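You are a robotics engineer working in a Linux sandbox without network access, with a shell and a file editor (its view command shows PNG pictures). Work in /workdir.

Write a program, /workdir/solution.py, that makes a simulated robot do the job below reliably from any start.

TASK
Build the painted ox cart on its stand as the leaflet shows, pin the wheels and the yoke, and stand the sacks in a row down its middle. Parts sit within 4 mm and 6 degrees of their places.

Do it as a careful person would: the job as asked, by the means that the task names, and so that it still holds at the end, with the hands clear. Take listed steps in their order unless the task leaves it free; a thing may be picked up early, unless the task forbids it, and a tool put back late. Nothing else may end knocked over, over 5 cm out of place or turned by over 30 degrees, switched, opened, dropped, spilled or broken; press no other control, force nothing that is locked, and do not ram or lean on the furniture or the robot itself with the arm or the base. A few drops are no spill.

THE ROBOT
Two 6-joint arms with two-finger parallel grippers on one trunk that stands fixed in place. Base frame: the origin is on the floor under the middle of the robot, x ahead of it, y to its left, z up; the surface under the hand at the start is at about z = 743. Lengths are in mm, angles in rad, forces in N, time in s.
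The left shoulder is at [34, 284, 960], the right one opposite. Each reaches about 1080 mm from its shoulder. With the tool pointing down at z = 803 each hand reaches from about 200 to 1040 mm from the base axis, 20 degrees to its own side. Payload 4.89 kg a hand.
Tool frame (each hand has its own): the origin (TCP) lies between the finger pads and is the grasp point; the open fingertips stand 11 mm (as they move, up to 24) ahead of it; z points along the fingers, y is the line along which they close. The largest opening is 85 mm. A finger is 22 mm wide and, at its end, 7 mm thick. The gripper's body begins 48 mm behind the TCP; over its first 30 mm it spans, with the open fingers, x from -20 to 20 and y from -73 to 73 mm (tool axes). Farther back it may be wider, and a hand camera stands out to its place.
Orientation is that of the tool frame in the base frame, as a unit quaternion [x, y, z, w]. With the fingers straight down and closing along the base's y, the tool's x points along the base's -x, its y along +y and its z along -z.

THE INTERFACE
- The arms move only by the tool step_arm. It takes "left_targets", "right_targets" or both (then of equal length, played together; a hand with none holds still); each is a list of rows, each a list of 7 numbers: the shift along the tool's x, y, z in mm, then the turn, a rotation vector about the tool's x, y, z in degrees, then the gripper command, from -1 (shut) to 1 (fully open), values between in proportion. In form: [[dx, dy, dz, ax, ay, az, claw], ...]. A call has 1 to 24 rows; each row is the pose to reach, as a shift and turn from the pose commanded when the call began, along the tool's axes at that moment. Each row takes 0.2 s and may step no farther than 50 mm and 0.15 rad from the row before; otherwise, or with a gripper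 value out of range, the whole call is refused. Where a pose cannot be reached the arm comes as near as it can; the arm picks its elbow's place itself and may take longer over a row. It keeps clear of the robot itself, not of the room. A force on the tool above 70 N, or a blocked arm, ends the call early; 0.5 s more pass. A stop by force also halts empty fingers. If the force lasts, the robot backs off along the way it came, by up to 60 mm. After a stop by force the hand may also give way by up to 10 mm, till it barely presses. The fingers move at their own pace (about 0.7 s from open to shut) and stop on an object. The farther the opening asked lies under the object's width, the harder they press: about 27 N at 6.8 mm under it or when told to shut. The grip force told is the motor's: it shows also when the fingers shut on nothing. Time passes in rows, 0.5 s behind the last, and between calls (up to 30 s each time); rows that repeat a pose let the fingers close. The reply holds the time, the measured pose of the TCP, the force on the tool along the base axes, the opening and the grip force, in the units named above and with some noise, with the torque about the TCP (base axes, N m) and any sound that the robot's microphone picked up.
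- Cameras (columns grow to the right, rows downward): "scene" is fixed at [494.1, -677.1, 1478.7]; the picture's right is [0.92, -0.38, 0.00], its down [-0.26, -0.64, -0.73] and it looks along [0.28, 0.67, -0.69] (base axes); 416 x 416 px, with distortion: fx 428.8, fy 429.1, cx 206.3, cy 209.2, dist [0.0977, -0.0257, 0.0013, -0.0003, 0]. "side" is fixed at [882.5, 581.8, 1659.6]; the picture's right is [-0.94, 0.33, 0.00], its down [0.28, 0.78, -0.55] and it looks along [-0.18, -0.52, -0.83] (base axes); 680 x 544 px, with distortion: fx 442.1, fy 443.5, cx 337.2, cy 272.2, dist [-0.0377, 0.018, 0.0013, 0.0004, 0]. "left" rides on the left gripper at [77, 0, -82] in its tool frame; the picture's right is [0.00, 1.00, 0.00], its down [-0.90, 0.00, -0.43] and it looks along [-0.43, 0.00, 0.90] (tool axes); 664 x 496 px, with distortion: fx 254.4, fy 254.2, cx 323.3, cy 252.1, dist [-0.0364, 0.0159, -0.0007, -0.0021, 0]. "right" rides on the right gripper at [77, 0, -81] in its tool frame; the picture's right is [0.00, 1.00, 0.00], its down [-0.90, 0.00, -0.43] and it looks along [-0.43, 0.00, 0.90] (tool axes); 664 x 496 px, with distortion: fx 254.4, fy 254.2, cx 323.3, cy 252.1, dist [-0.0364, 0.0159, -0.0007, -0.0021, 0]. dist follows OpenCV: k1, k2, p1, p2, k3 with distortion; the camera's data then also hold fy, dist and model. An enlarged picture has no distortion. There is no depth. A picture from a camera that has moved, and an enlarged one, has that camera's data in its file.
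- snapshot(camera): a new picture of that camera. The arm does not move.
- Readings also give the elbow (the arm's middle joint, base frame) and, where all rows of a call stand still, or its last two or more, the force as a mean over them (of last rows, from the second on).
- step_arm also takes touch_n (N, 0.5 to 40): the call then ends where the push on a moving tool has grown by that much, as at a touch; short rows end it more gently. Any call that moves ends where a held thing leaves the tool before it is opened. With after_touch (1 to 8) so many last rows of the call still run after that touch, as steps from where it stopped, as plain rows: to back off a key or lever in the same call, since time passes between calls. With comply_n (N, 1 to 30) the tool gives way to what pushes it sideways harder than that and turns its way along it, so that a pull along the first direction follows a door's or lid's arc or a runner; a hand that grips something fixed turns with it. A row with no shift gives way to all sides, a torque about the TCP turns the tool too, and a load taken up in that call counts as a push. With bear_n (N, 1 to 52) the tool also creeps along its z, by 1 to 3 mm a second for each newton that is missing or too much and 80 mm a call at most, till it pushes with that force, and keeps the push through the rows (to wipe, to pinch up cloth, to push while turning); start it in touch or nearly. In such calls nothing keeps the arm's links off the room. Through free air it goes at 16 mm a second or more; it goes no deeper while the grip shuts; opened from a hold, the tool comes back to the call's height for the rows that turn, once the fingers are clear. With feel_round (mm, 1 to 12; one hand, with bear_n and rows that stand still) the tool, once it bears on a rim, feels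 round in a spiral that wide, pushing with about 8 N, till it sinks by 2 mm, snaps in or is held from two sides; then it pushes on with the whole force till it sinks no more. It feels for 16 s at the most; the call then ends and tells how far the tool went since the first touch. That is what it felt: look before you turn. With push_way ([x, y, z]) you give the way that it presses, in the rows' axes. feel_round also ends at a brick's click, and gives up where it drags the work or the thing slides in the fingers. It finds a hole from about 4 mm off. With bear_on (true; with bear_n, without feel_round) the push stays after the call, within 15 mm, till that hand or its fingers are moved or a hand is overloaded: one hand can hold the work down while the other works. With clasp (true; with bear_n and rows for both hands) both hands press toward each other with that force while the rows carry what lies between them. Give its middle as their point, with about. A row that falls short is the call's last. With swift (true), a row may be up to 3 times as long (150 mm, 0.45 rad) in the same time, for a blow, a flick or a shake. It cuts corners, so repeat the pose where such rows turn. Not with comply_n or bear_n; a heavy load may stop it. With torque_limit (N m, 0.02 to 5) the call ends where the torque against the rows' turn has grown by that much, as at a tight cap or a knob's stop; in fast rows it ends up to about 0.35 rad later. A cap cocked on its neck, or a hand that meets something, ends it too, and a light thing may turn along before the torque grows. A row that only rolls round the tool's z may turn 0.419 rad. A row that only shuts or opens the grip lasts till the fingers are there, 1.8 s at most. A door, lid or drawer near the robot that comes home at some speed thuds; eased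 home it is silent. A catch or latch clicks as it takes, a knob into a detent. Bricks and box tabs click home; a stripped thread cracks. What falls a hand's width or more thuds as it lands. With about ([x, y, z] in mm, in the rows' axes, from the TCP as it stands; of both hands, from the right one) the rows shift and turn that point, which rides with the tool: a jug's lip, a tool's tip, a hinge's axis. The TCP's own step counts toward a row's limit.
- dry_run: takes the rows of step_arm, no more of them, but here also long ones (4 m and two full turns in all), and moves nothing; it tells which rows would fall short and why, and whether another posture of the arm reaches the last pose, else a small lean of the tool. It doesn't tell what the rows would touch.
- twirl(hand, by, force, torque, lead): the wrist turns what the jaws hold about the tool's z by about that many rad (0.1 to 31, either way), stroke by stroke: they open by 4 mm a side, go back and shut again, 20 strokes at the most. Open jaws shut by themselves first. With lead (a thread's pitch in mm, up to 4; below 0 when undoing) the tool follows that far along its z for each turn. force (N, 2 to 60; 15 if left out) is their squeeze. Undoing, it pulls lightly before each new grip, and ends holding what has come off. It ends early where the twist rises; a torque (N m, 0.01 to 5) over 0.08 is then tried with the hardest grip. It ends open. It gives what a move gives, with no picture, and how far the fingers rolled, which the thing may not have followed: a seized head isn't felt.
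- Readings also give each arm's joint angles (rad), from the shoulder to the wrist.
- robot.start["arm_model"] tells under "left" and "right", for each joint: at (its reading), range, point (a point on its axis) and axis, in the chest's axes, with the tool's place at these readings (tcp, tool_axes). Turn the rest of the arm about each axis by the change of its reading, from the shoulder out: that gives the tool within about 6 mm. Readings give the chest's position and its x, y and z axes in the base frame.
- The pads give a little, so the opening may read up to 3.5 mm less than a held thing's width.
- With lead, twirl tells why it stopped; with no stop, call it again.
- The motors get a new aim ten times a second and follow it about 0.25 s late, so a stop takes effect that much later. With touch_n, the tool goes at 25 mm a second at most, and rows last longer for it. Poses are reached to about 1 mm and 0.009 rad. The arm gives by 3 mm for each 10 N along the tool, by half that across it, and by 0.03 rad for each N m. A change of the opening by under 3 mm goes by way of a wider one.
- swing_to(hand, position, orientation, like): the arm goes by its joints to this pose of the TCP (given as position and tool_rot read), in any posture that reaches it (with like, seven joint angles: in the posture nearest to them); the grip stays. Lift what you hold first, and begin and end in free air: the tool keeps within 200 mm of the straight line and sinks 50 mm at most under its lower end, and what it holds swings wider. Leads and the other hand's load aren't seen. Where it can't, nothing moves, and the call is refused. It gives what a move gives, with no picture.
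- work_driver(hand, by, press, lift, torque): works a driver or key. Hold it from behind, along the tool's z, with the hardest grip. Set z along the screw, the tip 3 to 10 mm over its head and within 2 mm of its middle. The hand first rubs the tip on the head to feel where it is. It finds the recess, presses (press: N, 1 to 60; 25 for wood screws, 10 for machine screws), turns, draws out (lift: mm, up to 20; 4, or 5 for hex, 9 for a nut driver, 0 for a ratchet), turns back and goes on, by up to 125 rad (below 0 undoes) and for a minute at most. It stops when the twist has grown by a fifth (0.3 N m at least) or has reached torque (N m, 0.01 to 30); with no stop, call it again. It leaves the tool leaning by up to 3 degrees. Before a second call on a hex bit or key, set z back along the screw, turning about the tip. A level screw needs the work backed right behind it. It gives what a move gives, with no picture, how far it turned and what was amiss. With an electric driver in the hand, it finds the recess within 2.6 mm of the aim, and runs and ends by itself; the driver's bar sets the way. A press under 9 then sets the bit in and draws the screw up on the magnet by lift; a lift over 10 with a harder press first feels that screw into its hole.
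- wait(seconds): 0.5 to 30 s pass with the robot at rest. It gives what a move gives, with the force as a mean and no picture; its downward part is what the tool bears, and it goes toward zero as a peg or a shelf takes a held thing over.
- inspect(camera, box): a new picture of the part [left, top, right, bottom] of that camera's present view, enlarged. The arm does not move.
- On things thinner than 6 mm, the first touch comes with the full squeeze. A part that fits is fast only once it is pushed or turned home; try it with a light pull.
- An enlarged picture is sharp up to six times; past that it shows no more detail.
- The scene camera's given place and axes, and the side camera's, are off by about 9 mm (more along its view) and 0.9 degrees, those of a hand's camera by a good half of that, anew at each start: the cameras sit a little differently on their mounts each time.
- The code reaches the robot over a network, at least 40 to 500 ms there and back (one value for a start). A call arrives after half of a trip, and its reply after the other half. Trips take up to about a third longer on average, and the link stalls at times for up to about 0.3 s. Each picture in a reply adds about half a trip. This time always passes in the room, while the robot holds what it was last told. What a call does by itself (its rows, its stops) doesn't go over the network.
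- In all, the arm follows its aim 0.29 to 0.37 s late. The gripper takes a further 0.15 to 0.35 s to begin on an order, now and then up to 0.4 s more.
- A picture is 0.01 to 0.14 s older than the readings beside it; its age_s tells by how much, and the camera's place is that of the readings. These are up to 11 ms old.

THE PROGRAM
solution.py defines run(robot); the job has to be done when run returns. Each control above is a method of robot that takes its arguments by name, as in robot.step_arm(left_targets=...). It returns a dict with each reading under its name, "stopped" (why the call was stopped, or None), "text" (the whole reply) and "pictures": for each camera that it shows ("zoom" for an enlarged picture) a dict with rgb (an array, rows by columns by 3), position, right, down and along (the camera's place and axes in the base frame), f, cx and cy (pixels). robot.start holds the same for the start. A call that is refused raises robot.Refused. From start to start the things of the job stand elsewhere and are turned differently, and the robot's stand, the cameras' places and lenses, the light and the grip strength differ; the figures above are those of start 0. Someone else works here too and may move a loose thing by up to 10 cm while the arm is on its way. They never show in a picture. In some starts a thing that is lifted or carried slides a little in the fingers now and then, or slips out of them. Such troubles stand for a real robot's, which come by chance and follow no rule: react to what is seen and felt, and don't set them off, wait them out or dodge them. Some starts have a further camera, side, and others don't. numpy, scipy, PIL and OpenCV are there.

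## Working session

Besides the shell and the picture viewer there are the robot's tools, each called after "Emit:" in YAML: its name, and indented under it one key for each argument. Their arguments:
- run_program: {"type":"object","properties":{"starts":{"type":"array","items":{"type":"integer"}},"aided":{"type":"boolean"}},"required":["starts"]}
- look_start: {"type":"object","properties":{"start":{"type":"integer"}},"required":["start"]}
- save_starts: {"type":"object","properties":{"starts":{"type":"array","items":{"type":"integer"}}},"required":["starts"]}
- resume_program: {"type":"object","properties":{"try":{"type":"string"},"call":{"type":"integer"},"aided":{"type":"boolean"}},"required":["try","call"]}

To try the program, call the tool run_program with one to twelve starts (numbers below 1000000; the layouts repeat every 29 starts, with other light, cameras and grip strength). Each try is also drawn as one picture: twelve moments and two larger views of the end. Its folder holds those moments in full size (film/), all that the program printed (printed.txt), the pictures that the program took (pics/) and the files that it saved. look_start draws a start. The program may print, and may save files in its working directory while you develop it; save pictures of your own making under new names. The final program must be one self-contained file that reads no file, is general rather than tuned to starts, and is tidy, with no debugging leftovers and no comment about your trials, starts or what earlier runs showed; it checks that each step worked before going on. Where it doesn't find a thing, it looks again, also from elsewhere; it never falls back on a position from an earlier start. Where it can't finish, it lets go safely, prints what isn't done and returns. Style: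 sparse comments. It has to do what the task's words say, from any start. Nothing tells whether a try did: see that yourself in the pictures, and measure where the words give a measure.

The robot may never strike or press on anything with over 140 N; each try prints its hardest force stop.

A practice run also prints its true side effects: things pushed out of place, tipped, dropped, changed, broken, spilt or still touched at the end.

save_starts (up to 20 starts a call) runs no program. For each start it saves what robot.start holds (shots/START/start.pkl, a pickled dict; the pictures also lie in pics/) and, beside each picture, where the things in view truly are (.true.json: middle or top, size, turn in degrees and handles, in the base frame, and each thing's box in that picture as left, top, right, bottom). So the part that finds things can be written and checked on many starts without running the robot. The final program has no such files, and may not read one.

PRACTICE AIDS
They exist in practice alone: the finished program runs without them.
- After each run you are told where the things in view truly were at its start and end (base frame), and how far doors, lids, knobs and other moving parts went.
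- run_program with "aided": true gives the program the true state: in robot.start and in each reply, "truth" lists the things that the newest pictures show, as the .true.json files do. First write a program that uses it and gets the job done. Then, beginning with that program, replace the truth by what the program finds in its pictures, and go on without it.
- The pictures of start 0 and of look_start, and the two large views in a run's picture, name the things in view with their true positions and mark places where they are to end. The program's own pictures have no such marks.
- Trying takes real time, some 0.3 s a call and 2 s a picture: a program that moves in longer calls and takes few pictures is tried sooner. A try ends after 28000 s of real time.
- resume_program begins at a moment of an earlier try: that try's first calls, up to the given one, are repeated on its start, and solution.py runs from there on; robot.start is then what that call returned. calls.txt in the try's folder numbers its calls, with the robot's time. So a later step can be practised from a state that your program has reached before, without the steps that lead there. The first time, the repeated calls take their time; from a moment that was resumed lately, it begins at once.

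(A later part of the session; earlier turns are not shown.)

```bash
cd /workdir && ls && wc -l src/* && cat build.sh
```

```text
__pycache__
alltruth.py
base.py
build.sh
calls.py
dev.py
devlog.py
drops.py
ed.py
ev.py
kin.py
mock.py
mont.py
pics
py
rp.py
runs
shots
solution.py
src
src_013
start0
summ.py
xp.py
    77 src/a_head.py
    97 src/b_mesh.py
   160 src/c_view.py
   310 src/d_parts.py
   308 src/e_arm.py
   214 src/f_seek.py
   300 src/g_cell.py
   241 src/h_plan.py
   349 src/i_build.py
   304 src/j_run.py
  2360 total
#!/bin/bash
# build.sh dev [extra.py] | final
cd /workdir
if [ "$1" = final ]; then cat src/*.py | grep -v '#dev$' > solution.py; else cat src/*.py $2 devlog.py > solution.py; fi
python3 -m py_compile solution.py && wc -l solution.py
```

```bash
cd /workdir && cat src/a_head.py src/b_mesh.py src/c_view.py
```

```text
"""Builds the painted ox cart: stakes, gates and sides, wheels, pins, yoke and sacks."""
import collections
import copy
import functools
import itertools

import cv2
import numpy as np
from scipy import ndimage
from scipy.spatial import distance
from scipy.spatial.transform import Rotation

HANDS = ('left', 'right')
UP = np.array([0.0, 0.0, 1.0])


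# ---------------------------------------------------------------- poses (4 x 4, mm)

def pose(p=(0, 0, 0), R=None):
    T = np.eye(4)
    T[:3, 3] = p
    if R is not None:
        T[:3, :3] = R
    return T


def shift(x=0.0, y=0.0, z=0.0):
    return pose((x, y, z))


def turn(axis, degrees):
    i, j = {'x': (1, 2), 'y': (2, 0), 'z': (0, 1)}[axis]
    c, s = np.cos(np.radians(degrees)), np.sin(np.radians(degrees))
    T = np.eye(4)
    T[i, i], T[i, j], T[j, i], T[j, j] = c, -s, s, c
    return T


def inv(T):
    return pose(-T[:3, :3].T @ T[:3, 3], T[:3, :3].T)


def apply(T, P):
    return np.asarray(P, float) @ T[:3, :3].T + T[:3, 3]


def twist(v):
    """Pose from a shift in mm and a rotation vector in degrees."""
    return pose(v[:3], Rotation.from_rotvec(v[3:], degrees=True).as_matrix())


def untwist(T):
    return np.r_[T[:3, 3], Rotation.from_matrix(T[:3, :3]).as_rotvec(degrees=True)]


def apart(A, B):
    """Distance in mm and angle in degrees between two poses."""
    v = untwist(inv(A) @ B)
    return np.linalg.norm(v[:3]), np.linalg.norm(v[3:])


def moved(T, d):
    return pose(d) @ T


def unit(v):
    return v / np.maximum(np.linalg.norm(v, axis=-1, keepdims=True), 1e-12)


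def angle(a, b):
    return np.degrees(np.arccos(np.clip(unit(a) @ unit(b), -1, 1)))


def heading(T):
    return np.degrees(np.arctan2(T[1, 0], T[0, 0]))


# ---------------------------------------------------------------- shapes

def rect(x0, x1, y0, y1):
    return np.array([(x0, y0), (x1, y0), (x1, y1), (x0, y1)], float)


def circle(r, n=24, x=0.0, y=0.0):
    a = np.arange(n) * 2 * np.pi / n
    return np.c_[x + r * np.cos(a), y + r * np.sin(a)]


class Mesh:
    """Faces, which hide what is behind them, and edges, which are looked for in pictures."""

    def __init__(self):
        self.tris, self.normals = np.zeros((0, 3, 3)), np.zeros((0, 3))
        self.edges, self.colours = np.zeros((0, 4, 3)), np.zeros(0, int)

    def add(self, tris, normals, edges, colour, T):
        T = np.eye(4) if T is None else T
        R = T[:3, :3]
        tris = np.reshape(tris, (-1, 3, 3))
        self.tris = np.concatenate([self.tris, apply(T, tris)])
        self.normals = np.concatenate([self.normals, np.reshape(normals, (-1, 3)) @ R.T])
        edges = np.reshape(edges, (-1, 4, 3))
        edges = np.concatenate([apply(T, edges[:, :2]), edges[:, 2:] @ R.T], 1)
        self.edges = np.concatenate([self.edges, edges])
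        self.colours = np.concatenate([self.colours, np.broadcast_to(colour, len(edges))])
        corners = np.concatenate([self.tris.reshape(-1, 3), self.edges[:, 0]])
        self.low, self.high = corners.min(0), corners.max(0)
        self.middle, self.radius = (self.low + self.high) / 2, np.linalg.norm(self.high - self.low) / 2
        return self

    def join(self, other, T=None):
        return self.add(other.tris, other.normals, other.edges, other.colours, T)

    def loft(self, rings, colour, T=None, plain=False):
        """Solid through (outline, z) rings from the bottom up; outlines run anticlockwise."""
        P = np.array([np.c_[ring, np.full(len(ring), z)] for ring, z in rings])
        Q = np.roll(P, -1, 1)
        sides = unit(np.cross(Q[1:] - P[:-1], P[1:] - Q[:-1]))
        n = P.shape[1]
        around = np.concatenate([np.tile(-UP, (1, n, 1)), sides, np.tile(UP, (1, n, 1))])
        edges = np.concatenate([np.stack([P, Q, around[:-1], around[1:]], 2),
                                np.stack([P[:-1], P[1:], sides, np.roll(sides, 1, 1)], 2)])
        tris = [np.stack([P[:-1], Q[:-1], Q[1:]], 2), np.stack([P[:-1], Q[1:], P[1:]], 2)]
        normals = [sides, sides]
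        for ring, normal in ((P[0, ::-1], -UP), (P[-1], UP)):
            tris.append(np.stack([np.tile(ring[0], (n - 2, 1)), ring[1:-1], ring[2:]], 1))
            normals.append(np.tile(normal, (n - 2, 1)))
        return self.add(np.concatenate([t.reshape(-1, 3, 3) for t in tris]),
                        np.concatenate([v.reshape(-1, 3) for v in normals]),
                        [] if plain else edges, colour, T)

    def prism(self, outline, z0, z1, colour, T=None, plain=False):
        return self.loft([(outline, z0), (outline, z1)], colour, T, plain)

    def box(self, x0, x1, y0, y1, z0, z1, colour, T=None, plain=False):
        return self.prism(rect(x0, x1, y0, y1), z0, z1, colour, T, plain)

    def lathe(self, profile, colour, T=None, n=24):
        return self.loft([(circle(r, n), z) for r, z in profile], colour, T)

    def mark(self, path, z, colour, T=None):
        """A path on a face that looks along +z."""
        P = np.c_[path, np.full(len(path), z)]
        inward = unit(np.cross(UP, P[1:] - P[:-1]))
        return self.add([], [], np.stack([P[:-1], P[1:], np.tile(UP, (len(inward), 1)), inward], 1), colour, T)

    def hole(self, ring, z, T=None):
        return self.mark(np.r_[ring, ring[:1]], z, HOLE, T)

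    def hides(self, T, eye, points, slack=0.6):
        """Which of the points the solid at T covers, seen from eye."""
        back = inv(T)
        eye = apply(back, eye)
        rays = apply(back, points) - eye
        far = np.linalg.norm(rays, axis=1)
        rays /= far[:, None]
        out = np.zeros(len(points), bool)
        near = np.linalg.norm(np.cross(rays, self.middle - eye), axis=1) < self.radius
        a, b, c = (self.tris - eye).transpose(1, 0, 2)
        depth = (a * self.normals).sum(1)
        front = depth < 0
        if not (near.any() and front.any()):
            return out
        a, b, c, depth, normals = a[front], b[front], c[front], depth[front], self.normals[front]
        rays = rays[near]
        s = [rays @ np.cross(u, v).T for u, v in ((a, b), (b, c), (c, a))]
        facing = rays @ normals.T
        before = (facing < 0) & (facing * far[near, None] < depth - slack * np.abs(facing) - 0.02)
        # Fans over a hollow outline cancel by their winding.
        winding = ((s[0] < 0) & (s[1] < 0) & (s[2] < 0)).astype(int) - ((s[0] > 0) & (s[1] > 0) & (s[2] > 0))
        out[near] = (winding * before).sum(1) > 0
        return out


# ---------------------------------------------------------------- pictures

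PLAIN, HOLE, LINE, ORANGE, YELLOW, RED, BLUE, GREEN, BRASS, TAN, JUTE, PAINTED, PAPER = range(13)
# hue from, hue to, least saturation, most saturation, least brightness
TINTS = {ORANGE: (2, 24, 0.42, 2, 60), YELLOW: (36, 56, 0.5, 2, 35), RED: (-20, 15, 0.4, 2, 25),
         BLUE: (205, 235, 0.33, 2, 25), GREEN: (110, 175, 0.22, 2, 20), BRASS: (33, 52, 0.43, 2, 30),
         TAN: (20, 37, 0.18, 0.62, 30), JUTE: (26, 42, 0.2, 0.56, 30), PAPER: (20, 60, 0.06, 0.36, 70)}
NOMINAL_MOUNT = pose((77, 0, -81.5), (turn('y', -25.45) @ turn('z', 90))[:3, :3])


class View:
    """A picture without distortion, with the camera's given pose."""

    def __init__(self, picture, camera):
        rgb = np.ascontiguousarray(picture['rgb'])
        self.f, self.centre = float(picture['f']), np.array([picture['cx'], picture['cy']], float)
        self.size = np.array(rgb.shape[1::-1])
        if picture.get('dist') is not None:
            K = np.array([[self.f, 0, self.centre[0]], [0, picture.get('fy', self.f), self.centre[1]], [0, 0, 1]])
            square = K.copy()
            square[1, 1] = self.f
            maps = cv2.initUndistortRectifyMap(K, np.array(picture['dist'], float), None, square,
                                               tuple(self.size), cv2.CV_32FC1)
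            rgb = cv2.remap(rgb, *maps, cv2.INTER_CUBIC, borderMode=cv2.BORDER_REPLICATE)
        self.rgb = rgb.astype(np.float32)
        axes = np.c_[picture['right'], picture['down'], picture['along']]
        self.given = pose(picture['position'], Rotation.from_matrix(axes).as_matrix())
        self.camera = camera
        self.blockers = []
        self.maps = {}

    @property
    def pose(self):
        return self.camera.offset @ self.given @ self.camera.error

    def pixels(self, local):
        return self.centre + self.f * local[..., :2] / np.maximum(local[..., 2:], 1.0)

    def project(self, P):
        return self.pixels(apply(inv(self.pose), P))

    def inside(self, uv, margin=0):
        return np.all((uv > margin) & (uv < self.size - 1 - margin), -1)

    def on_level(self, uv, z):
        """Where the rays through these pixels meet the level z."""
        uv = np.asarray(uv, float)
        T = self.pose
        rays = np.concatenate([(uv - self.centre) / self.f, np.ones(uv.shape[:-1] + (1,))], -1) @ T[:3, :3].T
        return T[:3, 3] + rays * (z - T[2, 3]) / np.minimum(rays[..., 2:], -1e-3)

    def tint(self, colour):
        """How much each pixel has this colour, from 0 to 1."""
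        if not self.maps:
            smooth = cv2.GaussianBlur(self.rgb, (0, 0), 0.8) / self.camera.white
            hue, self.maps['sat'], self.maps['value'] = cv2.split(cv2.cvtColor(smooth, cv2.COLOR_RGB2HSV))
            self.maps['hue'] = (hue + 90) % 360 - 90
        if colour not in self.maps:
            hue, sat, value = (self.maps[k] for k in ('hue', 'sat', 'value'))
            if colour == PAINTED:
                level = np.max([self.tint(c) for c in (RED, YELLOW, GREEN, BLUE)], 0)
            else:
                h0, h1, s0, s1, v0 = TINTS[colour]
                level = (ramp(np.minimum(hue - h0, h1 - hue), 6) * ramp(np.minimum(sat - s0, s1 - sat), 0.14)
                         * ramp(value - v0, 20))
            self.maps[colour] = level.astype(np.float32)
        return self.maps[colour]

    def sees(self, P, solids=()):
        seen = self.inside(self.project(P), 3) & (apply(inv(self.pose), P)[:, 2] > 20)
        seen[seen] = in_sight(self.pose[:3, 3], P[seen], [*solids, *self.blockers])
        return seen


def in_sight(eye, P, solids):
    """Which of the points none of the (mesh, pose) solids hides from eye."""
    seen = np.ones(len(P), bool)
    if len(P) and solids:
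        middles = np.array([T[:3, :3] @ mesh.middle + T[:3, 3] for mesh, T in solids]) - eye
        along = np.clip(middles @ unit(P - eye).T, 0, np.linalg.norm(P - eye, axis=1))
        gaps = (middles ** 2).sum(1) - (2 * along * (middles @ unit(P - eye).T) - along ** 2).max(1)
        for (mesh, T), gap in zip(solids, gaps):
            if gap < mesh.radius ** 2 and seen.any():
                seen[seen] = ~mesh.hides(T, eye, P[seen])
    return seen


def ramp(x, width):
    return np.clip(0.5 + x / width, 0, 1)


def sample(image, uv):
    uv = uv.astype(np.float32)
    return cv2.remap(image, uv[..., 0], uv[..., 1], cv2.INTER_LINEAR, borderMode=cv2.BORDER_REPLICATE)


def outline(view, mesh, T, solids=(), spacing=7.0):
    """Points on the mesh's visible edges: their places on the mesh, pixels, outward normals and colours."""
    to_camera = inv(view.pose) @ T
    eye = inv(to_camera)[:3, 3]
    a, b, n1, n2 = mesh.edges.transpose(1, 0, 2)
    ray = unit(eye - (a + b) / 2)
    f1, f2 = (ray * n1).sum(1), (ray * n2).sum(1)
    rim = (f1 > 0) != (f2 > 0)
    crease = (np.minimum(f1, f2) > 0.08) & ((n1 * n2).sum(1) < 0.75)
    mark = np.isin(mesh.colours, (HOLE, LINE))
    keep = np.where(mark, f1 > 0.1, rim | crease)
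    keep &= (mesh.colours != LINE) | (f1 * view.f > 0.7 * np.linalg.norm(eye))
    keep &= (apply(to_camera, a)[:, 2] > 20) & (apply(to_camera, b)[:, 2] > 20)
    a, b, out = a[keep], b[keep], (n1 + n2)[keep]
    colours = np.where(rim | mark, mesh.colours, PLAIN)[keep]
    ua, ub = view.pixels(apply(to_camera, a)), view.pixels(apply(to_camera, b))
    length = np.minimum(np.linalg.norm(ub - ua, axis=1), 1500)
    ends = np.cumsum(length)
    at = np.arange(spacing / 2, ends[-1] if len(ends) else 0, spacing)
    i = np.searchsorted(ends, at)
    corner = np.minimum(3.0 / length[i], 0.5)
    share = np.clip(1 - (ends[i] - at) / length[i], corner, 1 - corner)
    za, zb = apply(to_camera, a)[i, 2], apply(to_camera, b)[i, 2]
    share = (share * za / (share * za + (1 - share) * zb))[:, None]
    P = a[i] + share * (b[i] - a[i])
    uv = view.pixels(apply(to_camera, P))
    normal = unit(ub - ua)[i] @ np.array([[0, 1.0], [-1, 0]])
    outward = view.pixels(apply(to_camera, P + 0.2 * out[i])) - uv
    normal[(normal * outward).sum(1) < 0] *= -1
    seen = view.sees(apply(T, P), [(mesh, T), *solids])
    return P[seen], uv[seen], normal[seen], colours[i][seen]


def find_edges(view, uv, normal, colours, reach):
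    """How far along each normal the edge lies in the picture, in pixels, and how clear it is."""
    step = max(0.5, reach / 10)
    half = np.ceil(2 * reach / step + max(3, 6 / step))
    s = step * np.arange(-half, half + 1)
    line = uv[:, None] + s[None, :, None] * normal[:, None]
    side = 1.5 * normal[:, None, ::-1] * [1, -1]
    rgb = sum(sample(view.rgb, line + k * side) for k in (-1, 0, 1)) / 3
    rgb = np.sqrt(rgb + 10) * 20
    drawn = colours == LINE
    bare = ndimage.grey_opening(rgb, (1, int(max(3, 9 / step)), 1)) if drawn.any() else rgb
    contrast = np.linalg.norm(ndimage.gaussian_filter1d(bare, 1.4, axis=1, order=1), axis=2) * 3.5
    contrast[drawn] = ndimage.gaussian_filter1d((rgb - bare)[drawn, :, 1], max(1.4, 1.5 / step), axis=1) * 1.5
    response = contrast / (contrast + 30)
    for colour in set(colours) & set(TINTS):
        k = colours == colour
        level = sample(view.tint(colour), line[k])
        width = max(2, int(round(2.5 / step)))
        inner = ndimage.uniform_filter1d(level, width, axis=1)
        inner, outer = np.roll(inner, width, 1), np.roll(inner, -width, 1)
        response[k] *= 0.3 + 0.7 * np.clip(1.3 * (inner - outer), 0, 1) + 0.15 * inner
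    response[colours == PLAIN] *= 0.6
    peak = (contrast >= np.roll(contrast, 1, 1)) & (contrast > np.roll(contrast, -1, 1)) & (contrast > 5)
    score = response * peak * np.exp(-0.5 * (s / reach) ** 2) * view.inside(line, 1) * (np.abs(s) <= 2 * reach)
    j = np.clip(score.argmax(1), 1, len(s) - 2)
    i = np.arange(len(j))
    a, b, c = contrast[i, j - 1], contrast[i, j], contrast[i, j + 1]
    offset = s[j] + step * np.clip(0.5 * (a - c) / np.minimum(a - 2 * b + c, -1e-6), -1, 1)
    return offset, response[i, j] * (score[i, j] > 0)
```

```bash
cd /workdir && cat src/d_parts.py
```

```text
# ---------------------------------------------------------------- the parts
# The cart's frame lies on the middle of the bed, with x away from the tongue. A part's z is the way
# in which it comes out of its place on the cart.

TABLE, BED_HEIGHT, RACK_HEIGHT, PLATE_HEIGHT = 743.0, 120.0, 32.0, 14.0
AXLE_Z, WHEEL_Y, PIN_Y, YOKE_X, TONGUE_Z = -35.0, 62.5, 96.0, -180.0, -22.0
UPRIGHT, CAMERA_BODY = turn('x', 90), np.array([83.0, 0, -98])
SAME = np.eye(4)
QUARTER_TURNS = Rotation.create_group('O').as_matrix()


def turns(n):
    return [turn('z', 360 * k / n) for k in range(n)]


def block(x0, x1, y0, y1, z0, z1, T=SAME, round_=False):
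    middle = T @ shift((x0 + x1) / 2, (y0 + y1) / 2, (z0 + z1) / 2)
    return middle, np.array([x1 - x0, y1 - y0, z1 - z0]) / 2, round_


def drum(r, z0, z1, T=SAME):
    return block(-r, r, -r, r, z0, z1, T, True)


def fill(blocks, gap, inset=0.0):
    """A grid of points through the blocks."""
    points = []
    for T, half, round_ in blocks:
        half = np.maximum(half - inset, 0)
        P = np.array(list(itertools.product(*(np.linspace(-h, h, int(np.ceil(2 * h / gap)) + 1) for h in half))))
        if round_:
            P[:, :2] *= np.minimum(1, half[0] / np.maximum(np.hypot(P[:, :1], P[:, 1:2]), 1e-6))
        points.append(apply(T, P))
    return np.concatenate(points)


def depth_in(blocks, P):
    """Signed distance of each point from the blocks, below zero inside."""
    poses, half, round_ = (np.array(k) for k in zip(*blocks))
    return signed_distance(poses, half, round_, P).min(0)


def signed_distance(poses, half, round_, P):
    local = np.abs((P[None] - poses[:, None, :3, 3]) @ poses[:, :3, :3])
    local[round_, :, 0] = np.hypot(local[round_, :, 0], local[round_, :, 1])
    local[round_, :, 1] = -1e3
    d = local - half[:, None]
    out = np.maximum(d, 0)
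    return np.sqrt((out * out).sum(2)) + np.minimum(d.max(2), 0)


def finger_reach(width):
    """How far the fingertips stand ahead of the TCP."""
    return np.sqrt(57.5 ** 2 - (width / 2 - 5.7) ** 2) - 33


class Grasp:
    """The tool in a part's frame: it closes along y on the frame's origin, which lies depth behind the fingertips.

    span is what the open fingers have to clear. Where that is more than the width, the part turns as
    they close: settled is then the tool's pose afterwards, and the hold is too unsure for mounting.
    """

    def __init__(self, frame, tilt, width, depth, across=0.0, cost=0.0, span=0.0):
        self.T = self.settled = frame @ turn('y', 180 + tilt) @ shift(across, 0, depth - finger_reach(width))
        self.width, self.span, self.cost, self.mounts = width, max(span, width), cost, span <= width


def both_ways(values):
    return sorted({side * value for value in values for side in (1, -1)})


def top_grasps(frame, width, depth, tilts, cost=0.0):
    return [Grasp(frame, tilt, width, depth, 0, cost + abs(tilt) / 30) for tilt in both_ways(tilts)]


def floor_grasps(frame, width, room, tilts, cost=0.0, span=0.0, best=0.0):
    """Grasps whose fingers end room below the frame's origin."""
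    grasps = []
    for tilt in tilts:
        s, c = np.sin(np.radians(abs(tilt))), np.cos(np.radians(tilt))
        edge = min(11.0, room / max(2 * s, 1e-6))
        grasps.append(Grasp(frame, tilt, width, (room - edge * s) / c, np.sign(tilt) * (11 - edge),
                            cost + abs(tilt - best) / 30, span))
    return grasps


def low_grasps(frame, width, room, leans, cost=0.0, span=0.0):
    """Grasps on a lying part, leaning toward its top."""
    return [grasp for side in (1, -1) for grasp in floor_grasps(
        frame @ turn('y', 90 * side), width, room, [-side * lean for lean in leans], cost, span, -45 * side)]


class Kind:
    """What is known of a kind of thing.

    rests are its poses on a flat support, same the turns that leave it as it is, feet the points that go
    in first, travel how far they slide in, and drops how far above its place it may be let go.
    """

    def __init__(self, name, colour, mesh, blocks, rests, painted=None, same=(SAME,), grasps=(),
                 travel=0.0, feet=((0, 0, 0),), drops=(0,)):
        self.name, self.colour, self.mesh, self.blocks = name, colour, mesh, blocks
        self.rests, self.same, self.travel, self.feet, self.drops = rests, same, travel, np.array(feet, float), drops
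        self.grasps = sorted((grasp for grasp in grasps if depth_in(blocks, apply(grasp.T, [CAMERA_BODY]))[0] > 36),
                             key=lambda grasp: grasp.cost)
        self.radius = np.linalg.norm(mesh.tris - mesh.middle, axis=2).max()
        self.round = len(same) > 4
        self.corners = fill([block(*np.c_[mesh.low, mesh.high].ravel())], 1e4)
        painted = painted or blocks
        self.size = size = np.prod(painted[0][1]) ** (1 / 3)
        chance = np.random.default_rng(0)
        self.body = chance.permutation(fill(painted, size / 2, 1.5))[:60]
        margin = 4 + size / 10
        around = fill(painted, size / 2, -margin)
        self.around = chance.permutation(around[depth_in(painted, around) > 0.9 * margin])[:60]
        self.centre = painted[0][0][:3, 3]

    def apart(self, A, B):
        """Distance in mm and angle in degrees between two poses, but for turns that make no difference."""
        turned = angle(A[:3, 2], B[:3, 2]) if self.round else min(apart(A @ S, B)[1] for S in self.same)
        return np.linalg.norm(apply(A, self.centre) - apply(B, self.centre)), turned

    def squared(self, T):
        """The same pose, with a round part's y level."""
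        if not self.round or abs(T[2, 2]) > 0.995:
            return T
        y = unit(np.cross(T[:3, 2], UP))
        return pose(T[:3, 3], np.c_[np.cross(y, T[:3, 2]), y, T[:3, 2]])

    def twins(self):
        """Turns after which the part fills much the same room, and so may be mistaken for itself."""
        extent, middle, twins = self.mesh.high - self.mesh.low, pose(self.mesh.middle), [SAME]
        for R in QUARTER_TURNS:
            T = middle @ pose(R=R) @ inv(middle)
            if np.abs(np.abs(R) @ extent - extent).max() < extent.max() / 4 and all(self.apart(T, S)[1] > 45 for S in twins):
                twins.append(T)
        return twins[1:]

    def balls(self):
        balls = []
        for b in self.blocks:
            thin = max(b[1].min(), 2.0)
            P = np.unique(fill([b], max(1.6 * thin, 9), thin).round(2), axis=0)
            balls.append(np.c_[P, np.full(len(P), 1.15 * thin)])
        return np.concatenate(balls)


def stand_kind():
    mesh = Mesh().box(-83, 83, -61, 61, -22, 0, ORANGE).box(-200, -83, -9, 9, -40, -22, ORANGE)
    for x, y in itertools.product((-70, 70), (-48, 48)):
        mesh.hole(rect(x - 6.3, x + 6.3, y - 6.3, y + 6.3), 0)
    for x in (YOKE_X - 12, YOKE_X + 12):
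        mesh.box(x - 2.25, x + 2.25, -9, 9, -22, -17.5, PLAIN)
    mesh.hole(circle(2.65, 12, YOKE_X), TONGUE_Z).box(-12, 12, -61, 61, -48, -22, GREEN)
    for side in (1, -1):
        mesh.lathe([(6, 61), (6, 106), (4, 109)], PLAIN, shift(z=AXLE_Z) @ turn('x', -90 * side))
        mesh.hole(circle(2.5, 12, 0, side * PIN_Y), AXLE_Z + 5.75)
    mesh.box(-195, 90, -105, 105, -120, -106, PLAIN)
    mesh.box(-20, 20, -20, 20, -106, -48, PLAIN, plain=True).box(-146, -134, -6, 6, -106, -40, PLAIN, plain=True)
    painted = [block(-83, 83, -61, 61, -22, 0), block(-200, -83, -9, 9, -40, -22)]
    blocks = painted + [block(-195, 90, -105, 105, -120, -106), block(-12, 12, -61, 61, -48, -22),
                        drum(6, -109, 109, shift(z=AXLE_Z) @ UPRIGHT), block(-194, -166, -9, 9, -22, -17.5),
                        block(-20, 20, -20, 20, -106, -48), block(-146, -134, -6, 6, -106, -40)]
    grasps = [Grasp(shift(-150, 0, -30) @ T, tilt, 18, 8, 0, abs(tilt) / 30, 22) for T in turns(2) for tilt in (0, 25, -25)]
    return Kind('stand', ORANGE, mesh, blocks, [shift(z=BED_HEIGHT)], painted, grasps=grasps)


def rack_kind():
    mesh = Mesh().box(-25, 225, -95, 95, -RACK_HEIGHT, 0, TAN)
    return Kind('rack', TAN, mesh, [block(-25, 225, -95, 95, -RACK_HEIGHT, 0)], [shift(z=RACK_HEIGHT)])


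def leaflet_kind():
    lean = turn('y', 28.7)
    blocks = [block(0, 4, -210, 210, 0, 320, lean), block(20, 190, -210, 210, 0, 30)]
    kind = Kind('leaflet', PAPER, Mesh().box(0, 2, -210, 210, 0, 320, PAPER, lean), blocks, [SAME], blocks[:1])
    rim = lambda d: apply(lean, [(0, y, z) for y in np.linspace(-210 - d, 210 + d, 15) for z in np.linspace(-d, 200, 9)
                                 if z == -d or abs(y) > 209 + d])
    kind.body, kind.around = rim(-8), rim(10)
    return kind


def stake_kind():
    """The grooves face along x and y."""
    s, w, d = 9.95, 3.6, 5.2
    ring = np.array([(-s, -s), (s, -s), (s, -w), (d, -w), (d, w), (s, w), (s, s), (w, s), (w, d), (-w, d), (-w, s), (-s, s)])
    mesh = Mesh().prism(ring, 0, 70, YELLOW)
    mesh.loft([(rect(-h, h, -h, h), z) for h, z in ((4.2, -17.3), (6, -14.8), (6, 0))], PLAIN)
    blocks = [block(-10, 10, -10, 10, 0, 70), block(-6, 6, -6, 6, -17.3, 0)]
    rests = [shift(z=10) @ turn('y', 90) @ T for T in turns(4)] + [shift(z=70) @ turn('y', 180)]
    grasps = []
    for T in turns(4):
        grasps += top_grasps(shift(z=56) @ T, 20, 15, (0, 15, 30, 45))
        for z, leans, cost in ((55, (0, 30, 45, 60), 3), (35, (-45, -20, 0, 25, 50), 4), (14, (-50, -25, 0), 4)):
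            grasps += low_grasps(shift(z=z) @ T, 20, 8.5, leans, cost)
    return Kind('stake', YELLOW, mesh, blocks, rests, blocks[:1], grasps=grasps, travel=17.3, feet=[(0, 0, -17.3)])


def panel_kind(name, colour, half, low, high):
    x = np.linspace(1, -1, 13)
    ring = np.r_[[(-half, 3), (2 - half, 0), (half - 2, 0), (half, 3)], np.c_[x * half, high - (high - low) * x * x]]
    mesh = Mesh().prism(ring, -2.95, 2.95, colour, UPRIGHT)
    for T in turns(2):
        mesh.mark(np.roll(rect(3.7 - half, half - 3.7, 3.65, low), 1, 0), 2.95, LINE, T @ UPRIGHT)
    blocks = [block(-half, half, -3, 3, 0, low), block(-0.7 * half, 0.7 * half, -3, 3, low, high)]
    top = lambda x: high - (high - low) * (x / half) ** 2
    grasps = top_grasps(shift(z=high - 13), 6, 14, (0, 15, 30))
    for side in (1, -1):
        grasps += [Grasp(shift(-side * aside, 0, high - 11), side * tilt, 6, 12, 0, tilt / 30) for tilt, aside in ((45, 11), (54, 19))]
        for x, z, way in ((half / 2, top(half / 2) - 9, 10), (half - 18, low - 10, 50), (half - 9, low / 2, 90),
                          (half - 12, 12, 135), (half / 3, 9, 180)):
            grasps += top_grasps(shift(side * x, 0, z) @ turn('y', side * way), 6, 9, (0, 30), 4)
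    for x, T in itertools.product(both_ways((0, 15, 28)), turns(2)):
        width = top(max(abs(x) - 11, 0))
        grasps += floor_grasps(shift(x, 0, width / 2) @ turn('x', 90) @ T, width, 2, both_ways((0, 20, 40)), 4 + abs(x) / 40)
    return Kind(name, colour, mesh, blocks, [shift(z=3) @ turn('x', -90)], same=turns(2), grasps=grasps, travel=70,
                feet=[(half - 3, 0, 0), (3 - half, 0, 0)])


def wheel_kind():
    """It is held by its hub, since there is no room for a finger between the wheel and the cart."""
    mesh = Mesh().lathe([(64.9, 0), (64.9, 9.6)], PLAIN, n=48).lathe([(14, 9.6), (14, 24)], BLUE)
    mesh.hole(circle(6.5, 20), 24).hole(circle(6.5, 20), 0, turn('x', 180))
    blocks = [drum(65, 0, 10), drum(14, 10, 24)]
    grasps = []
    for tilt in both_ways((0, 20, 35, 50)):
        s, c = np.sin(np.radians(abs(tilt))), np.cos(np.radians(tilt))
        edge = 11.0 if tilt == 0 else 6.5 * s + 2
        grasps.append(Grasp(shift(z=18), tilt, 28, (6.5 - edge * s) / c, np.sign(tilt) * (11 - edge), abs(abs(tilt) - 20) / 30))
    rim = lambda z: shift(65, 0, z) @ turn('y', 90) @ turn('z', 90)
    for T in turns(2):
        grasps += top_grasps(rim(4.8) @ shift(z=-8) @ T, 9.6, 10, (0, 30), 4)
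        # A wheel that lies on its hub is scooped up by the rim.
        for slope, depth, span in ((28, 11, 17), (36, 10, 19.5), (45, 9.5, 23)):
            grasps.append(Grasp(rim(9.6) @ turn('x', slope) @ shift(y=-span / 2) @ T, 0, 9.6, depth, 0, 3 + slope / 12, span))
            grasps[-1].settled = Grasp(rim(4.8) @ T, 0, 9.6, depth).T
    return Kind('wheel', PAINTED, mesh, blocks, [SAME, shift(z=24) @ turn('y', 180)], blocks[:1], turns(24), grasps, 109 - WHEEL_Y)


def pin_kind():
    mesh = Mesh().lathe([(1.1, -26), (2.2, -23), (2.2, 0)], BRASS, n=16).lathe([(6.05, 0), (6.05, 14), (4, 17)], BRASS)
    blocks = [drum(6, 0, 17), drum(2.2, -26, 0)]
    head = shift(z=8)
    grasps = top_grasps(head, 12, 6.5, (0,)) + [Grasp(head, tilt, 12, 5, -3 * np.sign(tilt), abs(tilt) / 30) for tilt in both_ways((15, 30))]
    grasps += low_grasps(head, 12, 5, (-55, -45, -35, -20, 0, 20, 35, 45, 55), 2)
    for askew, span in ((14, 16), (27, 22), (40, 32)):
        for a in both_ways([askew]):
            grasps += low_grasps(head @ turn('x', a), 12, 5, both_ways((0, 20, 35, 45)), 2 + askew / 8, span)
    for a, width, leans, cost in ((90, 42, (0, 20, 35, 50), 5), (70, 40, (0, 20), 9), (110, 40, (0, 20), 9)):
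        grasps += low_grasps(shift(z=-4.5) @ turn('x', a), width, 5, leans, cost, 43)
    return Kind('pin', BRASS, mesh, blocks, [shift(z=6) @ turn('y', 90), shift(z=17) @ turn('y', 180)],
                same=turns(24), grasps=grasps, travel=26, feet=[(0, 0, -26)], drops=(0, 5, 10))


def yoke_kind():
    a = np.linspace(0, np.pi, 9)
    half = np.r_[[(9.6, 5.2), (9.6, 0)], np.c_[43 - 20 * np.cos(a), 12.7 * np.sin(a)],
                 [(76, 0), (78.5, 14.3), (71.5, 17.6), (46.4, 25.5), (38, 25.1), (9.6, 17)]]
    mesh = Mesh().prism(np.r_[half, half[::-1] * [-1, 1]], -9.05, 9.05, GREEN, UPRIGHT).hole(circle(2.6, 12), 17)
    painted = [block(-78, 78, -9, 9, 10, 18), block(-58, -26, -9, 9, 14, 25), block(26, 58, -9, 9, 14, 25)]
    blocks = [block(-78.5, 78.5, -9, 9, 0, 17.5), block(-64, -18, -9, 9, 17, 25.5), block(18, 64, -9, 9, 17, 25.5)]
    rests = [SAME, shift(z=9) @ turn('x', -90), shift(z=25.5) @ turn('x', 180)]
    grasps, tilts = [], both_ways((0, 25, 50))
    for x in (-23, 23):
        grasps += top_grasps(shift(x, 0, 12), 18, 9, (0,)) + top_grasps(shift(x, 0, 13), 18, 6, (15, 30))
    for x, z in ((-66, 13), (-43, 19), (-16, 10), (16, 10), (43, 19), (66, 13)):
        grasps += floor_grasps(shift(x, 0, z), 18, 9, tilts, 3 + abs(x) / 30)
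        grasps += floor_grasps(shift(x, 0, z) @ turn('x', 180), 18, min(24 - z, 9), tilts, 4 + abs(x) / 30)
    for (x, z, width), T in itertools.product(((-43, 18, 15), (0, 8.7, 17.4), (43, 18, 15)), turns(2)):
        grasps += floor_grasps(shift(x, 0, z) @ turn('x', 90) @ T, width, 7.5, tilts, 4.5)
    return Kind('yoke', GREEN, mesh, blocks, rests, painted, turns(2), grasps, 5.2, [(9.6, 0, 0), (-9.6, 0, 0)])


def sack_kind():
    mesh = Mesh().lathe([(15, 0), (20, 7), (20, 52.5), (18.5, 57.7), (7, 69), (10.5, 82)], JUTE)
    blocks = [drum(20, 0, 60), drum(11, 60, 82)]
    grasps = top_grasps(shift(z=44), 40, 11, (0, 15, 30)) + low_grasps(shift(z=36), 40, 12, (-45, -20, 0, 15, 30, 45, 60), 3)
    return Kind('sack', JUTE, mesh, blocks, [SAME, shift(z=20) @ turn('y', 90)], [drum(20, 0, 58), drum(8, 58, 82)],
                turns(24), grasps, 70)


STAND, RACK, LEAFLET, STAKE, WHEEL, PIN, YOKE, SACK = (make() for make in (
    stand_kind, rack_kind, leaflet_kind, stake_kind, wheel_kind, pin_kind, yoke_kind, sack_kind))
GATE, SIDE = panel_kind('gate', BLUE, 42.45, 55.9, 65.9), panel_kind('side', RED, 64.5, 49.5, 60)
PIN_HOLES = [(PIN, shift(y=y)) for y in (-22, 22)]


def rack_load(side):
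    """What the left (1) or the right (-1) rack holds."""
    return [(GATE, shift(52, 0, -14) @ turn('z', 90)), (SIDE, shift(150, -45 * side, -14)),
            (WHEEL, shift(151.5, 45 * side, 41) @ turn('z', 90 * side) @ turn('y', 90)),
            *((STAKE, shift(0, y, 0) @ turn('z', -90 * side)) for y in (-75, 75))]


def leaflet_steps():
    """The places on the cart, step by step as the leaflet has them."""
    corners = ((-70, -48, 0), (70, -48, 90), (70, 48, 180), (-70, 48, 270))
    return [('stake', STAKE, [shift(x, y) @ turn('z', yaw) for x, y, yaw in corners]),
            ('gate', GATE, [shift(x) @ turn('z', 90) for x in (-70, 70)]),
            ('side', SIDE, [shift(0, y) for y in (-48, 48)]),
            ('wheel', WHEEL, [shift(0, s * WHEEL_Y, AXLE_Z) @ turn('z', 90 * s) @ turn('y', 90) for s in (-1, 1)]),
            ('wheel pin', PIN, [shift(0, s * PIN_Y, AXLE_Z + 6) for s in (-1, 1)]),
            ('yoke', YOKE, [shift(YOKE_X, 0, TONGUE_Z - 5.2) @ turn('z', 90)]),
            ('yoke pin', PIN, [shift(YOKE_X, 0, TONGUE_Z + 11.8)]),
            ('sack', SACK, [shift(x) for x in (42.5, 0, -42.5)])]
```

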